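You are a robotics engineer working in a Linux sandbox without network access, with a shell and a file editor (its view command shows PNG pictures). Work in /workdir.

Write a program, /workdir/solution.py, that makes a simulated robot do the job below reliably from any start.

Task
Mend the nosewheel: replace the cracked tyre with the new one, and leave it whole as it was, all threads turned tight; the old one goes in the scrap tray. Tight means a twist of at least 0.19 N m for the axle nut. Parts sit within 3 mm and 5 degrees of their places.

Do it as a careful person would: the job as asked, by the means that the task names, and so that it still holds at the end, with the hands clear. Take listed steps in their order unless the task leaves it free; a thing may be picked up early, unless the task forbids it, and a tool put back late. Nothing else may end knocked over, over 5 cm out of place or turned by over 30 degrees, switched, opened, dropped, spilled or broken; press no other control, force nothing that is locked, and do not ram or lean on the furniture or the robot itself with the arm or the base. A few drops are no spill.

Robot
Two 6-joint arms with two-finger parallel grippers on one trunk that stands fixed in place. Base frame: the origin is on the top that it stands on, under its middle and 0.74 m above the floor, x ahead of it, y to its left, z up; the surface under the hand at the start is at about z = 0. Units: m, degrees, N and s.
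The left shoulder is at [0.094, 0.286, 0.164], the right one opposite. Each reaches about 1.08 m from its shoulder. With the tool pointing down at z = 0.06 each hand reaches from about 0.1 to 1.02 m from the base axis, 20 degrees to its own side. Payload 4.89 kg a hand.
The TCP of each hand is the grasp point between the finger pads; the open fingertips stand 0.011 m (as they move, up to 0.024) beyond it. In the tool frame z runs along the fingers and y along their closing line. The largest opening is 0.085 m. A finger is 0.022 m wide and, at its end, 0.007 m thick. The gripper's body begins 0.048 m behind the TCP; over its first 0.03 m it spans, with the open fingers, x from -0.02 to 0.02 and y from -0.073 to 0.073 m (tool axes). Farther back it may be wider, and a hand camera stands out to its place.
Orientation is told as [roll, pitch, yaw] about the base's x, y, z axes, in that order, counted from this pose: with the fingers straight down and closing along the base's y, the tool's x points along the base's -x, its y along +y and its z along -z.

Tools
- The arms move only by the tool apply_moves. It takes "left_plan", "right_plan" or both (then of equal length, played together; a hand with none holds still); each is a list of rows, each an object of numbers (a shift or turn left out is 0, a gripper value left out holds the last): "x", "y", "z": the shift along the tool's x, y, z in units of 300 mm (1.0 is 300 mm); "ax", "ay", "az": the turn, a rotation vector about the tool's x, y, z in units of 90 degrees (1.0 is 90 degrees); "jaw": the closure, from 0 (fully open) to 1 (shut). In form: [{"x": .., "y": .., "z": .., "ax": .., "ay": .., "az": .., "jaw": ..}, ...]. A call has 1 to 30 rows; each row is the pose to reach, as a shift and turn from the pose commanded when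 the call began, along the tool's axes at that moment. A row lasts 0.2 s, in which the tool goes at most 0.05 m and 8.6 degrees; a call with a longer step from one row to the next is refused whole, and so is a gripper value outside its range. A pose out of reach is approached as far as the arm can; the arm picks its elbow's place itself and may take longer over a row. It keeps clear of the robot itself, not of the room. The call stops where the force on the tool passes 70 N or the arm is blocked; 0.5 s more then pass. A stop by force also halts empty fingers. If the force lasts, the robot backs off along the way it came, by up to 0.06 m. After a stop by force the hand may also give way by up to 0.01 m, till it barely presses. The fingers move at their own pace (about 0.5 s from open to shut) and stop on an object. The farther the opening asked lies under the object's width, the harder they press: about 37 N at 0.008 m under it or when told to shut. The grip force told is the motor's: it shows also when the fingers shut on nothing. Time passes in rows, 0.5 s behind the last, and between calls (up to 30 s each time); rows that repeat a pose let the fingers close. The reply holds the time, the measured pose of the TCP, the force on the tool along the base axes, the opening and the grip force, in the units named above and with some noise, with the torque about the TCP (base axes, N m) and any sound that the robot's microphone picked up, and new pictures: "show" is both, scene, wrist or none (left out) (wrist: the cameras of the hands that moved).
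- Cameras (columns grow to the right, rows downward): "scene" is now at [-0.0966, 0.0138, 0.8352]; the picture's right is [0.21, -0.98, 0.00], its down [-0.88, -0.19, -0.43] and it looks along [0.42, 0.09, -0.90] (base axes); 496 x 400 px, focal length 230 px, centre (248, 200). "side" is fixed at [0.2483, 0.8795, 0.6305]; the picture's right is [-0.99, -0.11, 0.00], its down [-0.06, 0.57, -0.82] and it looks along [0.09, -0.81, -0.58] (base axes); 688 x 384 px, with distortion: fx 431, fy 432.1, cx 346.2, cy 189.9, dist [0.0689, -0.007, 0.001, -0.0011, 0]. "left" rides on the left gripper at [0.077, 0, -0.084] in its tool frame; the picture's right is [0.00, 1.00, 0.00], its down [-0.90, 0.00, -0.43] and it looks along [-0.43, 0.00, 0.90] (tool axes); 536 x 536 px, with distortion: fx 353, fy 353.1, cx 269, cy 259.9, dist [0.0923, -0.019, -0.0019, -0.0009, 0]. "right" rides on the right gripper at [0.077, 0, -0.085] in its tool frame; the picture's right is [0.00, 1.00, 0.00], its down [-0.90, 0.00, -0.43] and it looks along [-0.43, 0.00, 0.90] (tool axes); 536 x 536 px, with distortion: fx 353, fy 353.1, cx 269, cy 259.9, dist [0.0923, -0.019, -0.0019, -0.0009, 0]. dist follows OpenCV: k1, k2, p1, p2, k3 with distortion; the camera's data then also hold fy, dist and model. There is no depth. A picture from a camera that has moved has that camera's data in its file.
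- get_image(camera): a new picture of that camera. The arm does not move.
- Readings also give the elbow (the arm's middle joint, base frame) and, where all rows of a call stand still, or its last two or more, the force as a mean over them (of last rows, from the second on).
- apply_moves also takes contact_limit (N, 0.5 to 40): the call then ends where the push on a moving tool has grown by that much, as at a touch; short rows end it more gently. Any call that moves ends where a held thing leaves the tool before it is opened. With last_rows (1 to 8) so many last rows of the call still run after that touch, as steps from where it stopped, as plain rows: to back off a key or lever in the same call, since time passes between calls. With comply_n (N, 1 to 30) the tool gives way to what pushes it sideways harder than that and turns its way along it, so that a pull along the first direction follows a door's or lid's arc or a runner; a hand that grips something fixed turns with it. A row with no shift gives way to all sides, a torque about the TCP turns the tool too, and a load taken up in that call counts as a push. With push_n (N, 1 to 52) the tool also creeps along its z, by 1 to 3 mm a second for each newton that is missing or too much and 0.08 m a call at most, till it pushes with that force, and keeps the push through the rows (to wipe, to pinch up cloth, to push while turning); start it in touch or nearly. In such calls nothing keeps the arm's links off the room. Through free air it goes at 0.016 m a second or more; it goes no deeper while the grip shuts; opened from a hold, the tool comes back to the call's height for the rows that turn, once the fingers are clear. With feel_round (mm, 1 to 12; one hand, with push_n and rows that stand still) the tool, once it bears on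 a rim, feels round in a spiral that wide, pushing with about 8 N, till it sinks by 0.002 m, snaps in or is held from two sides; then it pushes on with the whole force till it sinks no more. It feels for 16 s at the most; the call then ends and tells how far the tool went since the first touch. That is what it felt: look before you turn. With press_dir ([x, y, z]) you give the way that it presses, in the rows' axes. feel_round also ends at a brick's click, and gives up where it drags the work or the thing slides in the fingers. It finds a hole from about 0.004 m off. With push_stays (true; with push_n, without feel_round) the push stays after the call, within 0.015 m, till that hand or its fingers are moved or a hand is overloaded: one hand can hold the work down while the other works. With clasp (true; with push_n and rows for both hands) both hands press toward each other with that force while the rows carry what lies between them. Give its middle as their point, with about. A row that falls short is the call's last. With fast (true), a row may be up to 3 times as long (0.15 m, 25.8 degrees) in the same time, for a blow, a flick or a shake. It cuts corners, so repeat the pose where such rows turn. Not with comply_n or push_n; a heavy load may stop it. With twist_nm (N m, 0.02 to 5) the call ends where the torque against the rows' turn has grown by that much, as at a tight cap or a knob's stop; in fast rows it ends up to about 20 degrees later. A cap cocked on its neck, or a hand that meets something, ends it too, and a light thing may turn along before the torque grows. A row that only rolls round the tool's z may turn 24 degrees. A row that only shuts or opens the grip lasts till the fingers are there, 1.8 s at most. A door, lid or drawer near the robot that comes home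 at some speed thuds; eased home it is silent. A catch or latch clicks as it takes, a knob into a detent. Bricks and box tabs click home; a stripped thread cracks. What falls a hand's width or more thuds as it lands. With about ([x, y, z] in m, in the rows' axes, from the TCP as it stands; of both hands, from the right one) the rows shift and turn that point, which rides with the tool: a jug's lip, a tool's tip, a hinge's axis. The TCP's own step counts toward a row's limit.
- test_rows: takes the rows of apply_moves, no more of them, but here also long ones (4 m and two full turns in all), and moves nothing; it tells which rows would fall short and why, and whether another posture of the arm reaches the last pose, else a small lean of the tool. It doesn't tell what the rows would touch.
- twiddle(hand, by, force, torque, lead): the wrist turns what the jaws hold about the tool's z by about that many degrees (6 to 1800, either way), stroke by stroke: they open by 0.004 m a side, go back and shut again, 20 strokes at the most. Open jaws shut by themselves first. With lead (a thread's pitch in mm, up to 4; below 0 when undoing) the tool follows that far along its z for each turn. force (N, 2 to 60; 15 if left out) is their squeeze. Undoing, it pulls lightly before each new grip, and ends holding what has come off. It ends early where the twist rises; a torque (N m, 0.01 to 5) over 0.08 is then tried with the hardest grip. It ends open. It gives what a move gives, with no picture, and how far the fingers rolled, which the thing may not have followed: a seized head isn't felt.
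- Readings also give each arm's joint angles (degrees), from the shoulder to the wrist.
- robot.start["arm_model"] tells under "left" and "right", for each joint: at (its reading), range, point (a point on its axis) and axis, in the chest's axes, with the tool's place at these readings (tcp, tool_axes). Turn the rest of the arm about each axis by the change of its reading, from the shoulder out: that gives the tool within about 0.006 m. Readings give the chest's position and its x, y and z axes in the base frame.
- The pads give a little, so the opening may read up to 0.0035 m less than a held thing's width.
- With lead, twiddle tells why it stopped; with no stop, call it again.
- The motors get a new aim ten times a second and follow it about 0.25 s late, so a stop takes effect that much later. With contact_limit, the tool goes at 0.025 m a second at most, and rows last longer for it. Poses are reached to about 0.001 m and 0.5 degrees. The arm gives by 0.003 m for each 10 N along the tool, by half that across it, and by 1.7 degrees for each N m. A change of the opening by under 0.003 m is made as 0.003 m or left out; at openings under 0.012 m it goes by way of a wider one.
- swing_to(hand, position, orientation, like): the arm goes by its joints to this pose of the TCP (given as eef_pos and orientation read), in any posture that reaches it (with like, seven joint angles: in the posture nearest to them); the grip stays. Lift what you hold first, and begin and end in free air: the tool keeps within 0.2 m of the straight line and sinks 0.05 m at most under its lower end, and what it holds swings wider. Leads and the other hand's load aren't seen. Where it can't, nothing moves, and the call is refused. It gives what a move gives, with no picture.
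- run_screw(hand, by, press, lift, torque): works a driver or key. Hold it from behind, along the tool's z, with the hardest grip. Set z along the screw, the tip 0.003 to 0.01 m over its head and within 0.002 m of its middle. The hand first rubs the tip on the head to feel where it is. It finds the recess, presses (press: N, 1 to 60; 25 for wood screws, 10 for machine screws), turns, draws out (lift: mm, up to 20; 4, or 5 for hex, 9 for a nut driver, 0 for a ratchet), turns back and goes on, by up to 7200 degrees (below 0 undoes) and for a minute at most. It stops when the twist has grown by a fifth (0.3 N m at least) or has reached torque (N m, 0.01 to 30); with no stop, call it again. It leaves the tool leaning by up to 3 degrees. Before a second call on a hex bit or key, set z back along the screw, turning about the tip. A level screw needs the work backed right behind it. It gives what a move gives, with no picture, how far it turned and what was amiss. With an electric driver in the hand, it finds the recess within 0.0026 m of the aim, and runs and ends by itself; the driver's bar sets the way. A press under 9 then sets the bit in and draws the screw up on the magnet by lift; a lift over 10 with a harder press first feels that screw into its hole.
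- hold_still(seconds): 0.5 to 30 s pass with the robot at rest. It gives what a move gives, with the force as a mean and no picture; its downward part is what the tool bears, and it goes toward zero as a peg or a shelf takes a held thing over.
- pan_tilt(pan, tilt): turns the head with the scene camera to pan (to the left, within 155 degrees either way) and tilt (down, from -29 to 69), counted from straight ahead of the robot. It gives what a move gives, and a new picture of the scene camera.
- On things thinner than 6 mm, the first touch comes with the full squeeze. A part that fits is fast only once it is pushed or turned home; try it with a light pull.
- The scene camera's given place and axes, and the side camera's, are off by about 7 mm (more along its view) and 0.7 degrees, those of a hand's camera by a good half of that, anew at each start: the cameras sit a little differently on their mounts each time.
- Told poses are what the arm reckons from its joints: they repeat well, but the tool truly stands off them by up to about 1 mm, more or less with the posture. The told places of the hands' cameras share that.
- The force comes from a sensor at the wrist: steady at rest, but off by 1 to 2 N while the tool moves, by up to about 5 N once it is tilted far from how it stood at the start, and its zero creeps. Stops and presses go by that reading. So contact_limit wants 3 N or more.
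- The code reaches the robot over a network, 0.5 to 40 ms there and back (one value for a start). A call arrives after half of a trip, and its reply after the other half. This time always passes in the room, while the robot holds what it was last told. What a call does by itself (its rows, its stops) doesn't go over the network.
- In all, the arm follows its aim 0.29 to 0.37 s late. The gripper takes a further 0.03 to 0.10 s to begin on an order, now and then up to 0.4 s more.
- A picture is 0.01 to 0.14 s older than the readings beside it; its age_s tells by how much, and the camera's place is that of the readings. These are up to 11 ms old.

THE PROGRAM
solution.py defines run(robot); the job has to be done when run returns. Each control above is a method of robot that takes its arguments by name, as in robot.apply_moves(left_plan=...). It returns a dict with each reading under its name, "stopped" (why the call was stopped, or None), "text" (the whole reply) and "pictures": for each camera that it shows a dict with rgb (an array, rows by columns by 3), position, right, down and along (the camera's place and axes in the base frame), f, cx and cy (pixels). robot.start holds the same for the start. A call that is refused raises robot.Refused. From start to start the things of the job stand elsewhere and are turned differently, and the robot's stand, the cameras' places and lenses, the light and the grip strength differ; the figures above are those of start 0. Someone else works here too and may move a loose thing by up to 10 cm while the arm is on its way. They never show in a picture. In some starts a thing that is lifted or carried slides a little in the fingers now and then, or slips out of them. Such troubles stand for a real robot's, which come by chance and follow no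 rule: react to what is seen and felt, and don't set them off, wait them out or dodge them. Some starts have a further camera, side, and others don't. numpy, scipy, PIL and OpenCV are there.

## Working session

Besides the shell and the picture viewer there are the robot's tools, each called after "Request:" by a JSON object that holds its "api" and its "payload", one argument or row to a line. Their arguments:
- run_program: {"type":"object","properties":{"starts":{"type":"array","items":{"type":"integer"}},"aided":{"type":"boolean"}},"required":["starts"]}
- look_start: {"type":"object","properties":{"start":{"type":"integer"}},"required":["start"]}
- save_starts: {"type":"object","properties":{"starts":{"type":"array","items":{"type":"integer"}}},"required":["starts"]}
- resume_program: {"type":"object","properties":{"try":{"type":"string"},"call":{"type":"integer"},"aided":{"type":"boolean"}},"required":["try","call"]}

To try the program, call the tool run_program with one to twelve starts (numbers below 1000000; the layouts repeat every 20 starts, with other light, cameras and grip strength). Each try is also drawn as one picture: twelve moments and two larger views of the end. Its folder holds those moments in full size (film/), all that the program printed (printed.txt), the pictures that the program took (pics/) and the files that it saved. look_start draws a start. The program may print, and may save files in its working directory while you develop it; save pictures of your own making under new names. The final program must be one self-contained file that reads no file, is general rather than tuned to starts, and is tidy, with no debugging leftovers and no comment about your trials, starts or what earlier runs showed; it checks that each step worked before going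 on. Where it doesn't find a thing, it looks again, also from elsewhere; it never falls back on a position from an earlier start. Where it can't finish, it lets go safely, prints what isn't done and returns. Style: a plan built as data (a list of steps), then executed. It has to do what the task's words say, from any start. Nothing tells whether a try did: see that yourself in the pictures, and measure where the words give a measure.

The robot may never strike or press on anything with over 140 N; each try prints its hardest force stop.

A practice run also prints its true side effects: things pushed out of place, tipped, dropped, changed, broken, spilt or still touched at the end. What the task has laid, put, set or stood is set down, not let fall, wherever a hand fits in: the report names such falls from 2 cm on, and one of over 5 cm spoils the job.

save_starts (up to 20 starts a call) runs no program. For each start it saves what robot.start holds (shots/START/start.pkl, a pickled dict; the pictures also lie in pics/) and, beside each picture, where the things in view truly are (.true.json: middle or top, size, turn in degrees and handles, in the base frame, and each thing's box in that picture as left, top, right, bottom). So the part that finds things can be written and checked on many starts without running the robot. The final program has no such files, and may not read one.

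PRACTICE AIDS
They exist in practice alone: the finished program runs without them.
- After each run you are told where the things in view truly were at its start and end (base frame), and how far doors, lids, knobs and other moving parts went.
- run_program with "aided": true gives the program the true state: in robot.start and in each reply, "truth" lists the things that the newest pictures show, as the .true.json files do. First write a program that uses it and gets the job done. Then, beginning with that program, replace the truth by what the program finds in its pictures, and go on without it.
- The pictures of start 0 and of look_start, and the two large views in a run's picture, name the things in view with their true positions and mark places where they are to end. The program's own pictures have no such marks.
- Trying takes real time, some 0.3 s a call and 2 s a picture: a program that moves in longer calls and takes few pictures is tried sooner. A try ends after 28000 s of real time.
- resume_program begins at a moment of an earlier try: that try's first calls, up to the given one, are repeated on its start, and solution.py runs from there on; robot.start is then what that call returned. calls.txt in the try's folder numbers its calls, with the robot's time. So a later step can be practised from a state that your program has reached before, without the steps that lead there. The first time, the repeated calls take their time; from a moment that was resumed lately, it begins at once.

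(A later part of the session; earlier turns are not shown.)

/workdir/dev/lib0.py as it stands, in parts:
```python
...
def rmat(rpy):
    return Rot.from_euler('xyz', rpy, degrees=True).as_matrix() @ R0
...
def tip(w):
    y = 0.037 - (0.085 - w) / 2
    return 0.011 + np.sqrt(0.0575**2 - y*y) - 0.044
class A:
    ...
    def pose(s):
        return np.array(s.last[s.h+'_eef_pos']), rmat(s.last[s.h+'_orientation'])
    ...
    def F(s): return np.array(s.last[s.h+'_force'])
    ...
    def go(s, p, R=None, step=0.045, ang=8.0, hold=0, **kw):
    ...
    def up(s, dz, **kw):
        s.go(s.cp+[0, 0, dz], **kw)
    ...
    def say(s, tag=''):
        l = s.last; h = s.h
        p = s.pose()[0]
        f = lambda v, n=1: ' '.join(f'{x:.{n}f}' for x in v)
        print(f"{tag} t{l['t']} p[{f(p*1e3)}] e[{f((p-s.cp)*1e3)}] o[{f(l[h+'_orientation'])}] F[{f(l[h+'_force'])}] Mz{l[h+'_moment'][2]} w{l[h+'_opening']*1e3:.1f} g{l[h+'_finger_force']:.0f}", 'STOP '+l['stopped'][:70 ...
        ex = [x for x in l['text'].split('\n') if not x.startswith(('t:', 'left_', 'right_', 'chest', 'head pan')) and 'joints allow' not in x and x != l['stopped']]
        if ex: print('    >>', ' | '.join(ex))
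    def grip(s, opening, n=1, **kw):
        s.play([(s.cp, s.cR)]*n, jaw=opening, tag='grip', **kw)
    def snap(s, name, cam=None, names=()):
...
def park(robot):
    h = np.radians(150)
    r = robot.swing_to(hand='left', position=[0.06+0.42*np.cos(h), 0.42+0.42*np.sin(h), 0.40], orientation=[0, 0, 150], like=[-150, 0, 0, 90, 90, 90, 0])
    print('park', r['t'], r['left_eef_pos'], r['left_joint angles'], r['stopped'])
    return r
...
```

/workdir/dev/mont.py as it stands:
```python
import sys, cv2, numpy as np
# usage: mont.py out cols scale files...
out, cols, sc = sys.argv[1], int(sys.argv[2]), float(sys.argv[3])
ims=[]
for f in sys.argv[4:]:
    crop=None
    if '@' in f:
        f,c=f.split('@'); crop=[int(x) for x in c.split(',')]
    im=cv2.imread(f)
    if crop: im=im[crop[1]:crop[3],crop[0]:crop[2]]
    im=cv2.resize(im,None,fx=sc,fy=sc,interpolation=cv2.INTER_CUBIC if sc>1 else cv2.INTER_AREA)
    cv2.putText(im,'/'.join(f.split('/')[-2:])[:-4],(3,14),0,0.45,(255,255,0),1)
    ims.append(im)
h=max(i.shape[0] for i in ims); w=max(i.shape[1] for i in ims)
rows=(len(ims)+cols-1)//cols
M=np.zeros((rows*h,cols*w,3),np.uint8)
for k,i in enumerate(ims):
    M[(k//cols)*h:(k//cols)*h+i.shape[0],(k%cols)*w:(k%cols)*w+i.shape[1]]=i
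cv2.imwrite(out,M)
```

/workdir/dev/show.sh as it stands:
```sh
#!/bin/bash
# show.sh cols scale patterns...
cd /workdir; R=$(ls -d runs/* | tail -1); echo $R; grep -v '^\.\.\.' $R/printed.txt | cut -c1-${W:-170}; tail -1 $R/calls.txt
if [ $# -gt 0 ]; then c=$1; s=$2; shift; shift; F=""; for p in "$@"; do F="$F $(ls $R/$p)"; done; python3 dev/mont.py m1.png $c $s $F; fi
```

```bash
cd /workdir; W=120 dev/show.sh 5 0.7 'b?.png' | sed 's/e\[[^]]*\] //'
```

```text
runs/010_start0
grip t531.3 p[239.8 180.0 116.1] o[0.1 0.0 -38.6] F[1.0 -0.4 0.0] Mz0.01 w36.5 g0 
grip t532.4 p[239.8 180.0 116.2] o[0.1 0.0 -38.6] F[1.4 0.3 -0.1] Mz0.05 w25.9 g37 
roll t533.3 p[239.8 180.0 116.2] o[0.1 0.0 -36.1] F[0.3 -0.9 0.1] Mz-0.25 w25.9 g36 
roll t534.2 p[239.8 179.9 116.2] o[0.1 0.0 -33.2] F[0.3 -0.2 0.4] Mz-0.18 w25.9 g37 
roll t535.0 p[239.8 179.9 116.2] o[0.0 0.0 -30.1] F[1.2 0.7 0.5] Mz-0.17 w25.9 g37 
roll t536.0 p[239.8 179.9 116.2] o[0.0 0.0 -27.2] F[-0.3 -1.8 0.8] Mz-0.14 w25.9 g37 
roll t536.9 p[239.7 179.9 116.2] o[0.0 0.0 -24.1] F[0.1 -1.6 0.2] Mz-0.1 w25.9 g36 
roll t537.8 p[239.7 179.8 116.2] o[0.0 0.0 -21.0] F[0.7 -1.0 0.6] Mz-0.11 w25.9 g37 
roll t538.7 p[239.7 179.8 116.2] o[0.0 0.0 -18.0] F[0.5 0.0 -0.2] Mz-0.07 w25.9 g37 
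roll t539.6 p[239.7 179.7 116.2] o[-0.1 0.0 -15.1] F[0.2 -0.7 0.3] Mz-0.08 w25.9 g37 
      T axle nut [0.24, 0.18, 0.099] yaw -150.0 tilt 0 [0.094, 0.104] [0.027, 0.027, 0.01]
roll t540.5 p[239.7 179.8 116.2] o[0.0 0.0 -18.4] F[0.7 -0.8 0.2] Mz0.13 w25.9 g37 
roll t541.4 p[239.7 179.8 116.2] o[0.0 0.0 -22.3] F[0.7 0.0 0.4] Mz0.15 w25.9 g36 
roll t542.3 p[239.7 179.9 116.2] o[0.0 0.0 -26.2] F[0.7 0.4 0.6] Mz0.19 w25.9 g36 
roll t543.2 p[239.8 179.9 116.1] o[0.0 0.0 -30.1] F[1.3 1.3 0.6] Mz0.24 w25.9 g36 
roll t544.1 p[239.8 180.0 116.1] o[0.0 0.0 -34.3] F[1.0 -0.7 0.8] Mz0.28 w25.9 g37 
roll t545.0 p[239.8 180.1 116.1] o[0.0 0.0 -38.0] F[0.1 -0.4 0.2] Mz0.33 w25.9 g37 
roll t545.9 p[239.8 180.2 116.1] o[0.0 0.0 -42.1] F[0.6 -0.7 1.0] Mz0.39 w25.9 g36 
roll t546.8 p[240.0 180.0 116.1] o[0.1 0.1 -46.0] F[0.6 3.1 0.4] Mz0.42 w26.4 g37 
roll t547.7 p[240.0 180.1 116.1] o[0.1 0.1 -49.8] F[0.9 0.7 1.2] Mz0.48 w26.4 g37 
roll t548.6 p[240.0 180.2 116.1] o[0.1 0.1 -53.9] F[1.1 -0.3 0.4] Mz0.45 w26.4 g37 
roll t549.5 p[240.2 179.9 116.1] o[0.1 0.1 -58.2] F[2.0 -1.0 0.1] Mz0.35 w26.9 g36 
roll t550.4 p[240.1 180.1 116.0] o[0.1 0.1 -62.2] F[1.3 -0.2 0.6] Mz0.33 w26.9 g37 
      T axle nut [0.24, 0.18, 0.099] yaw 177.0 tilt 0 [0.094, 0.104] [0.027, 0.027, 0.01]
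grip t551.9 p[240.1 180.1 116.0] o[0.1 0.1 -62.7] F[1.2 -0.2 0.5] Mz0.02 w40.1 g0 
exact2 t560.9 p[360.7 101.1 39.8] o[-0.1 0.1 59.5] F[0.5 -0.5 0.1] Mz0.03 w39.6 g0 
      off [ 0.4  0.9 -0.2]
grip t563.2 p[360.6 101.2 27.1] o[-0.1 0.1 59.5] F[0.5 -0.6 1.8] Mz0.01 w18.5 g37 
exact2 t568.9 p[241.1 180.2 150.3] o[-0.1 0.1 59.5] F[0.9 -0.4 0.6] Mz0.01 w18.5 g36 
      off [0.8 0.5 0.3]
      T axle cap [0.24, 0.179, 0.131] yaw -88.0 tilt 0 [0.123, 0.138] [0.019, 0.018, 0.015]
 t571.6 p[241.2 180.6 133.9] o[-0.1 0.1 59.5] F[1.3 -0.4 1.9] Mz0.01 w18.5 g37 STOP stopped in row 11 (ri
      T axle cap [0.24, 0.18, 0.115] yaw -88.0 tilt 0 [0.107, 0.122] [0.019, 0.018, 0.015]
 t572.9 p[241.2 180.8 133.9] o[-0.1 0.0 59.5] F[0.9 -0.8 5.6] Mz0.01 w18.5 g37 
      T axle cap [0.24, 0.18, 0.114] yaw -88.0 tilt 0 [0.107, 0.122] [0.019, 0.018, 0.015]
 t574.2 p[241.2 181.1 133.9] o[-0.1 0.0 59.5] F[0.7 -1.3 9.8] Mz0.01 w18.5 g37 
      T axle cap [0.24, 0.18, 0.114] yaw -88.0 tilt 0 [0.107, 0.122] [0.019, 0.018, 0.015]
 t575.6 p[241.1 181.0 133.9] o[-0.1 -0.2 59.5] F[1.6 -0.4 14.0] Mz0.01 w18.5 g37 
      T axle cap [0.24, 0.18, 0.114] yaw -88.0 tilt 0 [0.107, 0.122] [0.019, 0.018, 0.015]
 t576.9 p[241.1 181.0 133.8] o[-0.1 -0.3 59.5] F[1.0 -0.7 17.9] Mz0.01 w18.5 g37 
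      T axle cap [0.24, 0.18, 0.114] yaw -88.0 tilt 0 [0.107, 0.122] [0.019, 0.018, 0.015]
 t578.2 p[241.2 181.2 133.7] o[-0.1 -0.3 59.5] F[0.6 -1.6 22.5] Mz0.01 w18.5 g37 
      T axle cap [0.24, 0.18, 0.114] yaw -88.0 tilt 0 [0.107, 0.122] [0.019, 0.018, 0.015]
 t579.5 p[241.2 180.9 132.2] o[-0.2 -0.3 59.5] F[0.0 -3.9 24.7] Mz-0.01 w18.5 g37 
    >> heard: snap
      T axle cap [0.24, 0.18, 0.113] yaw -87.0 tilt 0 [0.106, 0.121] [0.019, 0.018, 0.015]
 t580.8 p[241.3 180.9 132.1] o[-0.1 -0.4 59.5] F[-0.4 -3.5 27.3] Mz-0.01 w18.5 g37 
      T axle cap [0.24, 0.18, 0.113] yaw -86.0 tilt 0 [0.106, 0.121] [0.019, 0.018, 0.015]
 t582.1 p[241.3 181.0 130.4] o[-0.1 -0.4 59.5] F[0.0 -2.7 27.6] Mz0.0 w18.0 g37 
      T axle cap [0.24, 0.18, 0.113] yaw -85.0 tilt 0 [0.106, 0.121] [0.019, 0.018, 0.015]
grip t584.1 p[241.3 181.0 130.3] o[-0.1 -0.4 59.5] F[1.1 -0.3 0.7] Mz0.01 w40.3 g0 
grip t586.5 p[239.5 179.7 170.2] o[0.2 0.0 59.5] F[0.4 -0.6 0.3] Mz-0.01 w0.0 g27 
 t590.2 p[239.7 179.4 144.4] o[0.2 0.0 59.5] F[0.7 -0.4 1.4] Mz0.02 w0.0 g27 STOP stopped in row 16 (righ
      T axle cap [0.24, 0.18, 0.113] yaw -85.0 tilt 0 [0.106, 0.121] [0.019, 0.018, 0.015]
 t592.3 p[239.9 179.1 144.1] o[0.2 -0.2 59.5] F[-1.6 -4.6 19.4] Mz0.01 w0.0 g27 
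      T axle cap [0.24, 0.18, 0.113] yaw -85.0 tilt 0 [0.106, 0.121] [0.019, 0.018, 0.015]
 t593.4 p[239.7 179.0 186.5] o[0.2 -0.1 59.5] F[0.7 0.1 0.5] Mz-0.01 w0.0 g27 
371 593.4 s apply_moves
```

```bash
cd /workdir && cat dev/lib0.py > solution.py; cat >> solution.py <<'EOF'
def test(a, pts, R):
    rows = []
    for p in pts:
        d = a.cR.T @ (np.array(p) - a.cp) / 0.3
        b = Rot.from_matrix(a.cR.T @ R).as_rotvec(degrees=True) / 90
        rows.append({k: float(v) for k, v in dict(x=d[0], y=d[1], z=d[2], ax=b[0], ay=b[1], az=b[2]).items()})
    return a.r.test_rows(**{a.h+'_plan': rows})
def run(robot):
    a = A(robot)
    park(robot)
    a.go([0.3, 0.15, 0.33], rmat([0,0,60]), say=False)
    r = test(a, [(0.214,0.463,0.2),(0.214,0.463,0.039)], rmat([0,0,60]))
    print({k:v for k,v in r.items()})
    def chart(a, yaw):
        print(a.h, yaw)
        why = {}
        for y in np.arange(0.60, -0.46, -0.05):
            s = f'{y:5.2f} '
            for x in np.arange(0.0, 0.56, 0.05):
                t = test(a, [(x,y,0.2),(x,y,0.035)], rmat([0,0,yaw]))['text']
                ok = 'short' not in t
                s += ' .' if ok else (' o' if 'other arm' in t else ' X')
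                if not ok: why[(round(x,2),round(y,2))] = t
            print(s)
        pickle.dump(why, open(f'why_{a.h}.pkl','wb'))
    chart(a, 60)
    a.go([0.35, -0.45, 0.42], rmat([0,0,0]), say=False)
    r = robot.swing_to(hand='left', position=[0.42,0.35,0.35], orientation=[0,0,-30], like=[0, 0, 0, 90, 90, 90, 0])
    b = A(robot, 'left'); b.last = r; b.cp, b.cR = b.pose()
    chart(b, -30)
    print('.'*10+' '*1500+'.')
EOF
```

```text
(no output)
```

Request:
{"api": "run_program", "payload": {
  "starts": [0]
}}

```text
start 0: the program ran to its end; ended at 17 s after 533 calls; force stops 0; side effects: none; picture: runs/011_start0/film.png
truly, at the start (base frame, m): tyre middle [0.316, 0.383, 0.014], turned 31.0 degrees; outer rim middle [0.24, 0.18, 0.07], turned -90.0 degrees; axle spacer middle [0.24, 0.18, 0.089], turned -90.0 degrees; axle nut middle [0.24, 0.18, 0.099], turned -90.0 degrees; axle cap middle [0.24, 0.18, 0.113], turned -90.0 degrees; cracked tyre middle [0.24, 0.18, 0.057], turned -90.0 degrees; scrap tray top [0.27, -0.17, 0.004], turned -90.0 degrees; leaflet middle [0.589, 0.102, 0.133], turned -108.0 degrees; duct tape middle [0.69, 0.63, 0.024], turned -78.0 degrees
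truly, at the end (base frame, m): tyre middle [0.316, 0.383, 0.014], turned 31.0 degrees; outer rim middle [0.24, 0.18, 0.07], turned -90.0 degrees; axle spacer middle [0.24, 0.18, 0.089], turned -90.0 degrees; axle nut middle [0.24, 0.18, 0.099], turned -90.0 degrees; axle cap middle [0.24, 0.18, 0.113], turned -90.0 degrees; cracked tyre middle [0.24, 0.18, 0.057], turned -90.0 degrees; scrap tray top [0.27, -0.17, 0.004], turned -90.0 degrees; leaflet middle [0.589, 0.102, 0.133], turned -108.0 degrees
. . . . . . . . .
-0.05  X X . . . . . . . . . .
-0.10  . . . . . . . . . . . .
-0.15  . . . . . . . . . . . .
-0.20  X X X X . . . . . . . .
-0.25  X X X X X . . . . . . .
-0.30  X X X X X X . . . . . .
-0.35  X X X X X X . . . . . .
-0.40  X X X X X X . . . . . .
-0.45  X X X X X X . . . . . .
left -30
 0.60  X X X X X . . . . . . .
 0.55  X X X X X X . . . . . .
 0.50  X X X X X X . . . . . .
 0.45  X X X X X X . . . . . .
 0.40  X X X X X X . . . . . .
 0.35  X X X X X X . . . . . .
 0.30  X X X X X X . . . . . .
 0.25  X X X X X . . . . . . .
 0.20  X X X X . . . . . . . .
 0.15  . . . . . . . . . . . .
 0.10  . . . . . . . . . . . .
 0.05  X X . . . . . . . . . .
-0.00  X X . . . . . . . . . .
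-0.05  X X . . . . . . . . . .
-0.10  X o . . . . . . . . . .
-0.15  o o o o . . . . . . . .
-0.20  o o o o o o . . . . . .
-0.25  o o o o o o . . . . . .
-0.30  o o o o o o . . . . . .
-0.35  o o o o o o o o . . X X
-0.40  o o o o o o o o o X X X
-0.45  o o o o X o o o o X X X
..........                                                                                                                                                                                                                                                                                                                                                                                                                                                                                                                                                                                                                                                                                                                                                                                                                                                                                                                                                                                                                                                                                                                                                                                                                                                                                                                                                                                                                                                                                                                                                            .
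```

```bash
cd /workdir; W=900 dev/show.sh
```

```text
runs/011_start0
park 3.9 [-0.3033, 0.6299, 0.4001] [-168.5, -12.1, 0.0, 93.0, 80.8, 90.2, -18.7] None
{'stopped': None, 'text': 'right hand would fall short: row 1, 2 (row 1: the arm would meet the other arm; short by 0.036 m and 0.0 degrees; no clear posture reaches the last pose from here; it does with the tool turned by [14.0, 4.0, 0.0] degrees about the base axes)', 'right hand would fall short': 'row 1, 2 (row 1: the arm would meet the other arm; short by 0.036 m and 0.0 degrees; no clear posture reaches the last pose from here; it does with the tool turned by [14.0, 4.0, 0.0] degrees about the base axes)', 'pictures': {}}
right 60
 0.60  o o o o o X X X X X X X
 0.55  o o o o o X X X X X X X
 0.50  o o o o o X X X X X X X
 0.45  o o o o o X X X X X X X
 0.40  o o o o o . . . X X X X
 0.35  o o o o X . . . . . X X
 0.30  . o o X . . . . . . . .
 0.25  . . . . . . . . . . . .
 0.20  . . . . . . . . . . . .
 0.15  X . . . . . . . . . . .
 0.10  X . . . . . . . . . . .
 0.05  X X . . . . . . . . . .
-0.00  X X X . . . . . . . . .
-0.05  X X . . . . . . . . . .
-0.10  . . . . . . . . . . . .
-0.15  . . . . . . . . . . . .
-0.20  X X X X . . . . . . . .
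-0.25  X X X X X . . . . . . .
-0.30  X X X X X X . . . . . .
-0.35  X X X X X X . . . . . .
-0.40  X X X X X X . . . . . .
-0.45  X X X X X X . . . . . .
left -30
 0.60  X X X X X . . . . . . .
 0.55  X X X X X X . . . . . .
 0.50  X X X X X X . . . . . .
 0.45  X X X X X X . . . . . .
 0.40  X X X X X X . . . . . .
 0.35  X X X X X X . . . . . .
 0.30  X X X X X X . . . . . .
 0.25  X X X X X . . . . . . .
 0.20  X X X X . . . . . . . .
 0.15  . . . . . . . . . . . .
 0.10  . . . . . . . . . . . .
 0.05  X X . . . . . . . . . .
-0.00  X X . . . . . . . . . .
-0.05  X X . . . . . . . . . .
-0.10  X o . . . . . . . . . .
-0.15  o o o o . . . . . . . .
-0.20  o o o o o o . . . . . .
-0.25  o o o o o o . . . . . .
-0.30  o o o o o o . . . . . .
-0.35  o o o o o o o o . . X X
-0.40  o o o o o o o o o X X X
-0.45  o o o o X o o o o X X X
533 16.6 s test_rows
```

```bash
cd /workdir && cat dev/lib0.py > solution.py; cat >> solution.py <<'EOF'
def run(robot):
    T = {t['name']: t for t in robot.start['truth']}
    X, Y = T['outer rim']['centre'][:2]
    b = A(robot, 'left'); a = A(robot)
    b.go([*b.cp[:2], 0.44], say=False); b.go([0.38, 0.60, 0.44], rmat([0,0,0]), say=False)
    park(robot)
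    a.go([*a.cp[:2], 0.44], say=False); a.go([0.36, -0.42, 0.44], rmat([0,0,0]), say=False)
    a.last = robot.pan_tilt(pan=12, tilt=64)
    a.snap('scene', 'scene')
    a.go([X+0.0, Y-0.30, 0.42], rmat([0,0,0]), say=False, hold=1); a.snap('sv0')
    a.go([X+0.0, Y+0.02, 0.42], rmat([0,0,0]), hold=1); a.snap('sv1')
    J = a.last['right_joint angles'][0]
    for k, (yaw, z, fw, sd) in enumerate(((0, 0.25, 0.0, 0.05), (0, 0.15, 0.0, 0), (-120, 0.15, 0.02, 0), (-60, 0.22, -0.03, -0.04), (60, 0.15, 0.03, 0.02), (120, 0.22, 0.03, -0.03), (120, 0.15, 0, 0))):
        c, s = np.cos(np.radians(60+yaw)), np.sin(np.radians(60+yaw))
        a.go([X+fw*c-sd*s, Y+fw*s+sd*c, z], rmat([0,0,60+yaw]), hold=1, say=False); a.snap(f'cal{k}')
        if 'reach' in a.last['text']: a.say('cal')
    Rd = rmat([0,0,60])
    a.go([X, Y, 0.16], Rd, jaw=0, say=False)
    a.go([X, Y, 0.13], step=0.002, contact_limit=3, tag='touch')
    a.go([X, Y, 0.16], say=False); a.grip(0.04, say=False)
    a.go([X, Y, 0.1052+tip(0.018)], Rd, step=0.01, say=False)
    a.grip(0)
    for i in range(14):
        a.up(0.0015, hold=1, say=False)
        print(f'{a.F[2]:.0f}', end=' ')
        if 'heard' in a.last['text'] or a.last['stopped']: break
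    a.say('pull')
    a.go([X, Y, 0.17], Rd, step=0.01)
    a.snap('c2', names=['axle cap'])
    print('.'*10+' '*1500+'.')
EOF
```

```text
(no output)
```

Request:
{"api": "run_program", "payload": {
  "starts": [1,2,5,10,12,16],
  "aided": true
}}

```text
start 1: the program ran to its end; ended at 49 s after 37 calls; force stops 0; side effects: gear cap is still touched; picture: runs/012_start1/film.png
truly, at the start (base frame, m): tyre middle [0.255, 0.4, 0.014], turned -91.0 degrees; outer rim middle [0.24, 0.18, 0.07], turned -90.0 degrees; axle nut middle [0.24, 0.18, 0.099], turned -90.0 degrees; axle cap middle [0.24, 0.18, 0.113], turned -90.0 degrees; cracked tyre middle [0.24, 0.18, 0.057], turned -90.0 degrees; scrap tray top [0.27, -0.17, 0.004], turned -90.0 degrees; leaflet middle [0.551, 0.153, 0.133], turned -96.0 degrees; scrap tray middle [0.27, -0.17, 0.015], turned -90.0 degrees
truly, at the end (base frame, m): tyre middle [0.255, 0.4, 0.014], turned -91.0 degrees; outer rim middle [0.24, 0.18, 0.07], turned -90.0 degrees; axle nut middle [0.24, 0.18, 0.099], turned -90.0 degrees; axle cap middle [0.24, 0.18, 0.154], turned -90.0 degrees; cracked tyre middle [0.24, 0.18, 0.057], turned -90.0 degrees; scrap tray top [0.27, -0.17, 0.004], turned -90.0 degrees; leaflet middle [0.551, 0.153, 0.133], turned -96.0 degrees; scrap tray middle [0.27, -0.17, 0.015], turned -90.0 degrees
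park 5.8 [-0.3043, 0.6298, 0.3999] [-168.8, -12.0, 0.0, 92.8, 80.6, 89.8, -18.7] None
 t15.1 p[239.7 200.1 419.3] e[-0.3 0.1 -0.7] o[-0.1 0.0 0.0] F[0.3 -0.5 -0.9] Mz-0.01 w85.1 g0 
touch t39.0 p[240.0 180.1 144.6] e[0.0 0.0 0.0] o[0.0 -0.2 60.2] F[0.2 -0.1 0.5] Mz0.0 w0.0 g25 STOP stopped in row 10 (right hand): the force on the tool changed by as mu
grip t43.5 p[240.0 180.1 129.6] e[0.0 0.1 0.0] o[0.0 -0.2 59.7] F[1.4 -0.9 0.5] Mz-0.01 w18.4 g34 
-3 -9 -12 -0 pull t47.5 p[240.0 179.6 135.9] e[0.0 -0.4 0.3] o[0.0 0.2 59.7] F[0.1 -0.1 -0.4] Mz-0.01 w18.4 g34 
    >> heard: pop
 t48.9 p[239.9 180.0 170.2] e[-0.1 0.0 0.2] o[0.0 0.2 59.7] F[0.9 0.0 -0.4] Mz-0.02 w18.4 g34 
      T axle cap [0.24, 0.18, 0.154] yaw -90.0 tilt 0 [0.146, 0.161] [0.019, 0.018, 0.015]
..........                                                                                                                                                                                                                                                                                                                                                                                                                                                                                                                                                                                                                                                                                                                                                                                                                                                                                                                                                                                                                                                                                                                                                                                                                                                                                                                                                                                                                                                                                                                                                            .

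start 2: the program ran to its end; ended at 49 s after 36 calls; force stops 0; side effects: gear cap is still touched; picture: runs/012_start2/film.png
truly, at the start (base frame, m): tyre middle [0.156, 0.201, 0.014], turned -95.0 degrees; outer rim middle [0.24, -0.02, 0.07], turned -90.0 degrees; axle nut middle [0.24, -0.02, 0.099], turned -90.0 degrees; axle cap middle [0.24, -0.02, 0.113], turned -90.0 degrees; cracked tyre middle [0.24, -0.02, 0.057], turned -90.0 degrees; scrap tray top [0.27, -0.37, 0.004], turned -90.0 degrees; leaflet middle [0.569, -0.19, 0.133], turned -79.0 degrees; scrap tray middle [0.27, -0.37, 0.015], turned -90.0 degrees
truly, at the end (base frame, m): tyre middle [0.156, 0.201, 0.014], turned -95.0 degrees; outer rim middle [0.24, -0.02, 0.07], turned -90.0 degrees; axle nut middle [0.24, -0.02, 0.099], turned -90.0 degrees; axle cap middle [0.24, -0.02, 0.154], turned -90.0 degrees; cracked tyre middle [0.24, -0.02, 0.057], turned -90.0 degrees; scrap tray top [0.27, -0.37, 0.004], turned -90.0 degrees; leaflet middle [0.569, -0.19, 0.133], turned -79.0 degrees; scrap tray middle [0.27, -0.37, 0.015], turned -90.0 degrees
park 8.2 [-0.3037, 0.6297, 0.3994] [-168.8, -12.2, 0.0, 93.0, 80.8, 89.7, -18.9] None
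 t16.0 p[239.1 0.2 419.4] e[-0.9 0.2 -0.6] o[-0.1 0.0 0.0] F[-0.8 0.9 0.9] Mz0.01 w85.2 g0 
touch t39.9 p[239.6 -20.0 144.5] e[0.0 0.0 0.0] o[0.0 0.0 60.0] F[-0.8 0.4 1.6] Mz0.03 w0.0 g34 STOP stopped in row 10 (right hand): the force on the tool changed by as mu
grip t44.2 p[240.1 -20.1 129.6] e[0.1 -0.1 0.0] o[-0.2 -0.1 60.0] F[1.1 0.5 1.8] Mz0.01 w18.4 g44 
-5 -8 0 pull t47.4 p[240.0 -20.1 134.6] e[0.0 -0.1 0.5] o[0.0 0.0 60.0] F[-0.7 1.3 0.0] Mz0.01 w18.4 g44 
    >> heard: pop
 t48.8 p[240.0 -20.2 170.4] e[0.0 -0.2 0.4] o[0.0 0.0 60.0] F[-0.3 1.6 0.0] Mz-0.01 w18.4 g44 
      T axle cap [0.24, -0.02, 0.154] yaw -90.0 tilt 0 [0.147, 0.162] [0.019, 0.018, 0.015]
..........                                                                                                                                                                                                                                                                                                                                                                                                                                                                                                                                                                                                                                                                                                                                                                                                                                                                                                                                                                                                                                                                                                                                                                                                                                                                                                                                                                                                                                                                                                                                                            .

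start 5: the program ran to its end; ended at 52 s after 39 calls; force stops 0; side effects: gear cap is still touched; picture: runs/012_start5/film.png
truly, at the start (base frame, m): tyre middle [0.112, 0.262, 0.014], turned 124.0 degrees; outer rim middle [0.24, 0.23, 0.07], turned -90.0 degrees; axle nut middle [0.24, 0.23, 0.099], turned -90.0 degrees; axle cap middle [0.24, 0.23, 0.113], turned -90.0 degrees; cracked tyre middle [0.24, 0.23, 0.057], turned -90.0 degrees; scrap tray top [0.27, -0.12, 0.004], turned -90.0 degrees; leaflet middle [0.511, 0.25, 0.133], turned -93.0 degrees; duct tape middle [0.69, 0.68, 0.024], turned -78.0 degrees; scrap tray middle [0.27, -0.12, 0.015], turned -90.0 degrees
truly, at the end (base frame, m): tyre middle [0.112, 0.262, 0.014], turned 124.0 degrees; outer rim middle [0.24, 0.23, 0.07], turned -90.0 degrees; axle nut middle [0.24, 0.23, 0.099], turned -90.0 degrees; axle cap middle [0.239, 0.23, 0.153], turned -88.0 degrees; cracked tyre middle [0.24, 0.23, 0.057], turned -90.0 degrees; scrap tray top [0.27, -0.12, 0.004], turned -90.0 degrees; leaflet middle [0.511, 0.25, 0.133], turned -93.0 degrees; scrap tray middle [0.27, -0.12, 0.015], turned -90.0 degrees
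park 5.7 [-0.3038, 0.6297, 0.4004] [-168.8, -12.0, 0.0, 92.7, 80.5, 89.8, -18.8] None
 t15.6 p[239.0 250.1 419.8] e[-1.0 0.1 -0.2] o[0.0 0.0 -0.2] F[-0.1 -0.7 0.0] Mz0.0 w85.1 g0 
touch t39.8 p[239.5 230.4 144.3] e[0.0 0.0 0.0] o[-0.2 0.1 60.2] F[0.1 -0.2 1.0] Mz0.0 w0.0 g31 STOP stopped in row 10 (right hand): the force on the tool changed by as mu
grip t44.0 p[241.0 229.7 129.5] e[1.0 -0.3 -0.1] o[0.0 -0.2 59.7] F[2.1 -1.5 1.0] Mz-0.02 w18.2 g44 
-2 -6 -9 -13 -15 -0 pull t50.1 p[239.4 230.5 138.7] e[-0.6 0.5 0.1] o[0.2 -0.2 59.7] F[0.0 -0.1 -0.4] Mz0.0 w18.2 g43 
    >> heard: pop
 t51.6 p[240.0 229.8 169.5] e[0.0 -0.2 -0.5] o[0.2 -0.2 59.7] F[-0.2 -0.1 -0.6] Mz0.0 w18.2 g44 
      T axle cap [0.239, 0.23, 0.153] yaw -88.0 tilt 0 [0.146, 0.161] [0.019, 0.018, 0.015]
..........                                                                                                                                                                                                                                                                                                                                                                                                                                                                                                                                                                                                                                                                                                                                                                                                                                                                                                                                                                                                                                                                                                                                                                                                                                                                                                                                                                                                                                                                                                                                                            .

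start 10: the program ran to its end; ended at 52 s after 38 calls; force stops 0; side effects: gear cap is still touched; picture: runs/012_start10/film.png
truly, at the start (base frame, m): tyre middle [0.477, 0.29, 0.014], turned 143.0 degrees; outer rim middle [0.24, 0.18, 0.07], turned -90.0 degrees; axle nut middle [0.24, 0.18, 0.099], turned -90.0 degrees; axle cap middle [0.24, 0.18, 0.113], turned -90.0 degrees; cracked tyre middle [0.24, 0.18, 0.057], turned -90.0 degrees; scrap tray top [0.27, -0.17, 0.004], turned -90.0 degrees; leaflet middle [0.526, -0.025, 0.133], turned -75.0 degrees; scrap tray middle [0.27, -0.17, 0.015], turned -90.0 degrees
truly, at the end (base frame, m): tyre middle [0.477, 0.29, 0.014], turned 143.0 degrees; outer rim middle [0.24, 0.18, 0.07], turned -90.0 degrees; axle nut middle [0.24, 0.18, 0.099], turned -90.0 degrees; axle cap middle [0.24, 0.18, 0.154], turned -89.0 degrees; cracked tyre middle [0.24, 0.18, 0.057], turned -90.0 degrees; scrap tray top [0.27, -0.17, 0.004], turned -90.0 degrees; leaflet middle [0.526, -0.025, 0.133], turned -75.0 degrees; scrap tray middle [0.27, -0.17, 0.015], turned -90.0 degrees
park 5.7 [-0.3036, 0.6294, 0.3993] [-168.7, -12.2, 0.0, 93.1, 80.8, 89.9, -18.9] None
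 t15.8 p[239.8 200.0 420.3] e[-0.2 0.0 0.3] o[0.0 0.0 0.0] F[-0.6 -0.6 0.3] Mz0.03 w85.3 g0 
touch t40.4 p[239.8 180.5 144.5] e[0.0 0.0 0.0] o[0.0 0.0 60.2] F[-0.7 -0.4 0.2] Mz0.02 w0.0 g28 STOP stopped in row 10 (right hand): the force on the tool changed by as mu
grip t44.8 p[239.8 179.6 130.0] e[-0.2 -0.4 0.4] o[0.0 -0.1 59.7] F[-2.1 0.3 0.9] Mz0.0 w18.4 g38 
-2 -8 -12 -18 0 pull t50.2 p[239.7 179.8 137.4] e[-0.3 -0.2 0.3] o[0.0 -0.1 59.7] F[-0.1 -0.6 0.2] Mz0.02 w18.4 g38 
    >> heard: pop
 t51.6 p[239.8 179.8 170.5] e[-0.2 -0.2 0.5] o[0.0 -0.1 59.7] F[-0.8 0.2 -0.6] Mz0.01 w18.4 g38 
      T axle cap [0.24, 0.18, 0.154] yaw -89.0 tilt 0 [0.146, 0.161] [0.019, 0.018, 0.015]
..........                                                                                                                                                                                                                                                                                                                                                                                                                                                                                                                                                                                                                                                                                                                                                                                                                                                                                                                                                                                                                                                                                                                                                                                                                                                                                                                                                                                                                                                                                                                                                            .

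start 12: the program ran to its end; ended at 52 s after 37 calls; force stops 0; side effects: gear cap is still touched; picture: runs/012_start12/film.png
truly, at the start (base frame, m): tyre middle [0.141, 0.267, 0.014], turned 50.0 degrees; outer rim middle [0.14, 0.13, 0.07], turned -90.0 degrees; axle spacer middle [0.14, 0.13, 0.089], turned -90.0 degrees; axle nut middle [0.14, 0.13, 0.099], turned -90.0 degrees; axle cap middle [0.14, 0.13, 0.113], turned -90.0 degrees; cracked tyre middle [0.14, 0.13, 0.057], turned -90.0 degrees; scrap tray top [0.17, -0.22, 0.004], turned -90.0 degrees; leaflet middle [0.451, 0.125, 0.133], turned -93.0 degrees; duct tape middle [0.59, 0.58, 0.024], turned -78.0 degrees
truly, at the end (base frame, m): tyre middle [0.141, 0.267, 0.014], turned 50.0 degrees; outer rim middle [0.14, 0.13, 0.07], turned -90.0 degrees; axle spacer middle [0.14, 0.13, 0.089], turned -90.0 degrees; axle nut middle [0.14, 0.13, 0.099], turned -90.0 degrees; axle cap middle [0.139, 0.13, 0.153], turned -90.0 degrees; cracked tyre middle [0.14, 0.13, 0.057], turned -90.0 degrees; scrap tray top [0.17, -0.22, 0.004], turned -90.0 degrees; leaflet middle [0.451, 0.125, 0.133], turned -93.0 degrees; scrap tray middle [0.17, -0.22, 0.015], turned -90.0 degrees
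park 6.6 [-0.3037, 0.6298, 0.3996] [-168.7, -12.2, 0.0, 93.1, 80.9, 89.9, -18.8] None
 t16.5 p[139.9 149.9 419.3] e[-0.1 -0.1 -0.7] o[0.0 0.0 0.0] F[-0.1 -0.5 0.3] Mz0.01 w85.2 g0 
touch t41.0 p[140.4 130.2 144.4] e[0.0 0.0 0.0] o[-0.1 -0.1 60.0] F[0.1 -0.2 0.9] Mz0.02 w0.0 g32 STOP stopped in row 10 (right hand): the force on the tool changed by as mu
grip t45.8 p[140.2 130.1 129.9] e[0.2 0.1 0.3] o[-0.1 -0.2 59.9] F[1.8 -1.3 1.3] Mz-0.01 w18.4 g41 
-2 -7 -9 -0 pull t50.1 p[139.7 130.0 136.2] e[-0.3 0.0 0.6] o[0.0 -0.1 60.0] F[0.1 -0.1 -0.3] Mz0.0 w18.4 g42 
    >> heard: pop
 t51.6 p[139.6 129.7 169.8] e[-0.4 -0.3 -0.2] o[-0.1 -0.1 60.0] F[-0.1 0.0 -0.4] Mz-0.01 w18.4 g42 
      T axle cap [0.139, 0.13, 0.153] yaw -90.0 tilt 0 [0.146, 0.161] [0.019, 0.018, 0.015]
..........                                                                                                                                                                                                                                                                                                                                                                                                                                                                                                                                                                                                                                                                                                                                                                                                                                                                                                                                                                                                                                                                                                                                                                                                                                                                                                                                                                                                                                                                                                                                                            .

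start 16: the program crashed; ended at 23 s after 28 calls; force stops 0; side effects: gear cap is still touched; picture: runs/012_start16/film.png
truly, at the start (base frame, m): tyre middle [0.243, 0.104, 0.014], turned -54.0 degrees; outer rim middle [0.14, 0.23, 0.07], turned -90.0 degrees; axle nut middle [0.14, 0.23, 0.099], turned -90.0 degrees; axle cap middle [0.14, 0.23, 0.113], turned -90.0 degrees; cracked tyre middle [0.14, 0.23, 0.057], turned -90.0 degrees; scrap tray top [0.17, -0.12, 0.004], turned -90.0 degrees; leaflet middle [0.453, 0.142, 0.133], turned -85.0 degrees
truly, at the end (base frame, m): tyre middle [0.243, 0.104, 0.014], turned -54.0 degrees; outer rim middle [0.14, 0.23, 0.07], turned -90.0 degrees; axle nut middle [0.14, 0.23, 0.099], turned -90.0 degrees; axle cap middle [0.14, 0.23, 0.113], turned -106.0 degrees; cracked tyre middle [0.14, 0.23, 0.057], turned -90.0 degrees; scrap tray top [0.17, -0.12, 0.004], turned -90.0 degrees; leaflet middle [0.453, 0.142, 0.133], turned -85.0 degrees
er arm leant on something, up to 40 N | hardest press of base, trunk or arm so far: 99 N | stops so far: 3
cal t18.2 p[151.5 150.6 380.0] e[0.0 0.0 0.0] o[-0.1 -0.1 8.5] F[-0.2 -0.6 0.4] Mz0.02 w85.2 g0 
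    >> right hand out of reach, approached as far as the arm can: row 1 (row 1: the arm would meet the other arm; short by 0.018 m and 8.0 degrees) | the left upper arm leant on something, up to 40 N | hardest press of base, trunk or arm so far: 99 N | stops so far: 3
cal t19.1 p[151.5 150.6 380.1] e[0.0 0.0 0.0] o[-0.1 -0.1 8.5] F[-0.1 -0.5 0.4] Mz0.02 w85.2 g0 
    >> right hand out of reach, approached as far as the arm can: row 1 (row 1: the arm would meet the other arm; short by 0.009 m and 8.0 degrees) | the left upper arm leant on something, up to 40 N | hardest press of base, trunk or arm so far: 99 N | stops so far: 3
cal t20.0 p[151.5 150.6 380.1] e[0.0 0.0 0.0] o[-0.1 -0.1 8.5] F[0.0 -0.3 0.3] Mz0.02 w85.2 g0 
    >> right hand out of reach, approached as far as the arm can: row 1 (row 1: the arm would meet the other arm; short by 0.011 m and 8.0 degrees) | the left upper arm leant on something, up to 40 N | hardest press of base, trunk or arm so far: 99 N | stops so far: 3
touch t22.5 p[151.4 150.4 380.0] e[0.0 0.0 0.0] o[-0.1 -0.1 8.5] F[0.1 -0.4 0.2] Mz0.02 w0.0 g34 
    >> right hand out of reach, approached as far as the arm can: row 2 (row 2: the arm would meet the other arm; short by 0.004 m and 0.0 degrees) | the left upper arm leant on something, up to 40 N | hardest press of base, trunk or arm so far: 99 N | stops so far: 3
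Traceback (most recent call last):
  File "solution.py", line 104, in run
    a.go([X, Y, 0.13], step=0.002, contact_limit=3, tag='touch')
    ~~~~^^^^^^^^^^^^^^^^^^^^^^^^^^^^^^^^^^^^^^^^^^^^^^^^^^^^^^^^
  File "solution.py", line 43, in go
    s.play(poses[i:i+30], **kw)
    ~~~~~~^^^^^^^^^^^^^^^^^^^^^
  File "solution.py", line 28, in play
    s.last = s.r.apply_moves(**{s.h+'_plan': rows}, **kw)
             ~~~~~~~~~~~~~~~^^^^^^^^^^^^^^^^^^^^^^^^^^^^^
Refused: row 1 steps farther than a row can; nothing moved
```

```bash
cd /workdir; for R in $(ls -d runs/* | tail -6); do echo $R; grep -v '^\.\.\.' $R/printed.txt | cut -c1-190; done
```

```text
runs/012_start1
park 5.8 [-0.3043, 0.6298, 0.3999] [-168.8, -12.0, 0.0, 92.8, 80.6, 89.8, -18.7] None
 t15.1 p[239.7 200.1 419.3] e[-0.3 0.1 -0.7] o[-0.1 0.0 0.0] F[0.3 -0.5 -0.9] Mz-0.01 w85.1 g0 
touch t39.0 p[240.0 180.1 144.6] e[0.0 0.0 0.0] o[0.0 -0.2 60.2] F[0.2 -0.1 0.5] Mz0.0 w0.0 g25 STOP stopped in row 10 (right hand): the force on the tool changed by as mu
grip t43.5 p[240.0 180.1 129.6] e[0.0 0.1 0.0] o[0.0 -0.2 59.7] F[1.4 -0.9 0.5] Mz-0.01 w18.4 g34 
-3 -9 -12 -0 pull t47.5 p[240.0 179.6 135.9] e[0.0 -0.4 0.3] o[0.0 0.2 59.7] F[0.1 -0.1 -0.4] Mz-0.01 w18.4 g34 
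    >> heard: pop
 t48.9 p[239.9 180.0 170.2] e[-0.1 0.0 0.2] o[0.0 0.2 59.7] F[0.9 0.0 -0.4] Mz-0.02 w18.4 g34 
      T axle cap [0.24, 0.18, 0.154] yaw -90.0 tilt 0 [0.146, 0.161] [0.019, 0.018, 0.015]
runs/012_start10
park 5.7 [-0.3036, 0.6294, 0.3993] [-168.7, -12.2, 0.0, 93.1, 80.8, 89.9, -18.9] None
 t15.8 p[239.8 200.0 420.3] e[-0.2 0.0 0.3] o[0.0 0.0 0.0] F[-0.6 -0.6 0.3] Mz0.03 w85.3 g0 
touch t40.4 p[239.8 180.5 144.5] e[0.0 0.0 0.0] o[0.0 0.0 60.2] F[-0.7 -0.4 0.2] Mz0.02 w0.0 g28 STOP stopped in row 10 (right hand): the force on the tool changed by as mu
grip t44.8 p[239.8 179.6 130.0] e[-0.2 -0.4 0.4] o[0.0 -0.1 59.7] F[-2.1 0.3 0.9] Mz0.0 w18.4 g38 
-2 -8 -12 -18 0 pull t50.2 p[239.7 179.8 137.4] e[-0.3 -0.2 0.3] o[0.0 -0.1 59.7] F[-0.1 -0.6 0.2] Mz0.02 w18.4 g38 
    >> heard: pop
 t51.6 p[239.8 179.8 170.5] e[-0.2 -0.2 0.5] o[0.0 -0.1 59.7] F[-0.8 0.2 -0.6] Mz0.01 w18.4 g38 
      T axle cap [0.24, 0.18, 0.154] yaw -89.0 tilt 0 [0.146, 0.161] [0.019, 0.018, 0.015]
runs/012_start12
park 6.6 [-0.3037, 0.6298, 0.3996] [-168.7, -12.2, 0.0, 93.1, 80.9, 89.9, -18.8] None
 t16.5 p[139.9 149.9 419.3] e[-0.1 -0.1 -0.7] o[0.0 0.0 0.0] F[-0.1 -0.5 0.3] Mz0.01 w85.2 g0 
touch t41.0 p[140.4 130.2 144.4] e[0.0 0.0 0.0] o[-0.1 -0.1 60.0] F[0.1 -0.2 0.9] Mz0.02 w0.0 g32 STOP stopped in row 10 (right hand): the force on the tool changed by as mu
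grip t45.8 p[140.2 130.1 129.9] e[0.2 0.1 0.3] o[-0.1 -0.2 59.9] F[1.8 -1.3 1.3] Mz-0.01 w18.4 g41 
-2 -7 -9 -0 pull t50.1 p[139.7 130.0 136.2] e[-0.3 0.0 0.6] o[0.0 -0.1 60.0] F[0.1 -0.1 -0.3] Mz0.0 w18.4 g42 
    >> heard: pop
 t51.6 p[139.6 129.7 169.8] e[-0.4 -0.3 -0.2] o[-0.1 -0.1 60.0] F[-0.1 0.0 -0.4] Mz-0.01 w18.4 g42 
      T axle cap [0.139, 0.13, 0.153] yaw -90.0 tilt 0 [0.146, 0.161] [0.019, 0.018, 0.015]
runs/012_start16
park 4.0 [0.559, 0.3936, 0.4391] [-12.8, 0.2, 0.0, 76.1, 75.9, 89.5, -12.1] stopped (left hand): the arm was blocked (upper arm on something outside); the commanded pose is now the measured 
 t13.6 p[153.3 136.7 421.6] e[0.0 0.0 0.0] o[0.0 -0.2 -0.1] F[0.0 -0.3 -0.1] Mz0.01 w85.2 g0 
    >> right hand out of reach, approached as far as the arm can: row 7 (row 7: the arm would meet the other arm; short by 0.027 m and 0.0 degrees) | the left upper arm leant on something, u
cal t14.5 p[153.5 136.6 421.7] e[0.0 0.0 0.0] o[0.1 -0.2 -0.1] F[0.1 -0.4 0.0] Mz0.01 w85.2 g0 
    >> right hand out of reach, approached as far as the arm can: row 1 (row 1: the arm would meet the other arm; short by 0.027 m and 8.0 degrees) | the left upper arm leant on something, u
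cal t15.6 p[151.6 150.4 380.6] e[0.0 0.0 0.0] o[-0.1 -0.1 9.0] F[-0.1 -0.2 0.6] Mz0.03 w85.2 g0 
    >> right hand out of reach, approached as far as the arm can: row 2 (row 2: the arm would meet the other arm; short by 0.028 m and 6.0 degrees) | the left upper arm leant on something, u
cal t16.4 p[151.5 150.5 380.0] e[0.0 0.0 0.0] o[-0.1 -0.1 8.5] F[-0.2 -0.5 0.4] Mz0.02 w85.2 g0 
    >> right hand out of reach, approached as far as the arm can: row 1 (row 1: the arm would meet the other arm; short by 0.025 m and 7.0 degrees) | the left upper arm leant on something, u
cal t17.3 p[151.5 150.6 380.1] e[0.0 0.0 0.0] o[-0.1 -0.1 8.5] F[-0.1 -0.6 0.0] Mz0.02 w85.2 g0 
    >> right hand out of reach, approached as far as the arm can: row 1 (row 1: the arm would meet the other arm; short by 0.043 m and 2.0 degrees) | the left upper arm leant on something, u
cal t18.2 p[151.5 150.6 380.0] e[0.0 0.0 0.0] o[-0.1 -0.1 8.5] F[-0.2 -0.6 0.4] Mz0.02 w85.2 g0 
    >> right hand out of reach, approached as far as the arm can: row 1 (row 1: the arm would meet the other arm; short by 0.018 m and 8.0 degrees) | the left upper arm leant on something, u
cal t19.1 p[151.5 150.6 380.1] e[0.0 0.0 0.0] o[-0.1 -0.1 8.5] F[-0.1 -0.5 0.4] Mz0.02 w85.2 g0 
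    >> right hand out of reach, approached as far as the arm can: row 1 (row 1: the arm would meet the other arm; short by 0.009 m and 8.0 degrees) | the left upper arm leant on something, u
cal t20.0 p[151.5 150.6 380.1] e[0.0 0.0 0.0] o[-0.1 -0.1 8.5] F[0.0 -0.3 0.3] Mz0.02 w85.2 g0 
    >> right hand out of reach, approached as far as the arm can: row 1 (row 1: the arm would meet the other arm; short by 0.011 m and 8.0 degrees) | the left upper arm leant on something, u
touch t22.5 p[151.4 150.4 380.0] e[0.0 0.0 0.0] o[-0.1 -0.1 8.5] F[0.1 -0.4 0.2] Mz0.02 w0.0 g34 
    >> right hand out of reach, approached as far as the arm can: row 2 (row 2: the arm would meet the other arm; short by 0.004 m and 0.0 degrees) | the left upper arm leant on something, u
Traceback (most recent call last):
  File "solution.py", line 104, in run
    a.go([X, Y, 0.13], step=0.002, contact_limit=3, tag='touch')
    ~~~~^^^^^^^^^^^^^^^^^^^^^^^^^^^^^^^^^^^^^^^^^^^^^^^^^^^^^^^^
  File "solution.py", line 43, in go
    s.play(poses[i:i+30], **kw)
    ~~~~~~^^^^^^^^^^^^^^^^^^^^^
  File "solution.py", line 28, in play
    s.last = s.r.apply_moves(**{s.h+'_plan': rows}, **kw)
             ~~~~~~~~~~~~~~~^^^^^^^^^^^^^^^^^^^^^^^^^^^^^
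Refused: row 1 steps farther than a row can; nothing moved
runs/012_start2
park 8.2 [-0.3037, 0.6297, 0.3994] [-168.8, -12.2, 0.0, 93.0, 80.8, 89.7, -18.9] None
 t16.0 p[239.1 0.2 419.4] e[-0.9 0.2 -0.6] o[-0.1 0.0 0.0] F[-0.8 0.9 0.9] Mz0.01 w85.2 g0 
touch t39.9 p[239.6 -20.0 144.5] e[0.0 0.0 0.0] o[0.0 0.0 60.0] F[-0.8 0.4 1.6] Mz0.03 w0.0 g34 STOP stopped in row 10 (right hand): the force on the tool changed by as mu
grip t44.2 p[240.1 -20.1 129.6] e[0.1 -0.1 0.0] o[-0.2 -0.1 60.0] F[1.1 0.5 1.8] Mz0.01 w18.4 g44 
-5 -8 0 pull t47.4 p[240.0 -20.1 134.6] e[0.0 -0.1 0.5] o[0.0 0.0 60.0] F[-0.7 1.3 0.0] Mz0.01 w18.4 g44 
    >> heard: pop
 t48.8 p[240.0 -20.2 170.4] e[0.0 -0.2 0.4] o[0.0 0.0 60.0] F[-0.3 1.6 0.0] Mz-0.01 w18.4 g44 
      T axle cap [0.24, -0.02, 0.154] yaw -90.0 tilt 0 [0.147, 0.162] [0.019, 0.018, 0.015]
runs/012_start5
park 5.7 [-0.3038, 0.6297, 0.4004] [-168.8, -12.0, 0.0, 92.7, 80.5, 89.8, -18.8] None
 t15.6 p[239.0 250.1 419.8] e[-1.0 0.1 -0.2] o[0.0 0.0 -0.2] F[-0.1 -0.7 0.0] Mz0.0 w85.1 g0 
touch t39.8 p[239.5 230.4 144.3] e[0.0 0.0 0.0] o[-0.2 0.1 60.2] F[0.1 -0.2 1.0] Mz0.0 w0.0 g31 STOP stopped in row 10 (right hand): the force on the tool changed by as mu
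grip t44.0 p[241.0 229.7 129.5] e[1.0 -0.3 -0.1] o[0.0 -0.2 59.7] F[2.1 -1.5 1.0] Mz-0.02 w18.2 g44 
-2 -6 -9 -13 -15 -0 pull t50.1 p[239.4 230.5 138.7] e[-0.6 0.5 0.1] o[0.2 -0.2 59.7] F[0.0 -0.1 -0.4] Mz0.0 w18.2 g43 
    >> heard: pop
 t51.6 p[240.0 229.8 169.5] e[0.0 -0.2 -0.5] o[0.2 -0.2 59.7] F[-0.2 -0.1 -0.6] Mz0.0 w18.2 g44 
      T axle cap [0.239, 0.23, 0.153] yaw -88.0 tilt 0 [0.146, 0.161] [0.019, 0.018, 0.015]
```

```bash
cd /workdir; R=runs/012_start; python3 dev/mont.py m1.png 5 0.72 ${R}1/scene.png ${R}1/sv?.png ${R}1/cal[01].png ${R}5/scene.png ${R}5/sv?.png ${R}5/cal[23].png ${R}10/scene.png ${R}10/sv?.png ${R}10/cal[45].png; sed -i "s/' '\*1500+'.'/''/" dev/lib0.py
```

```text
(no output)
```

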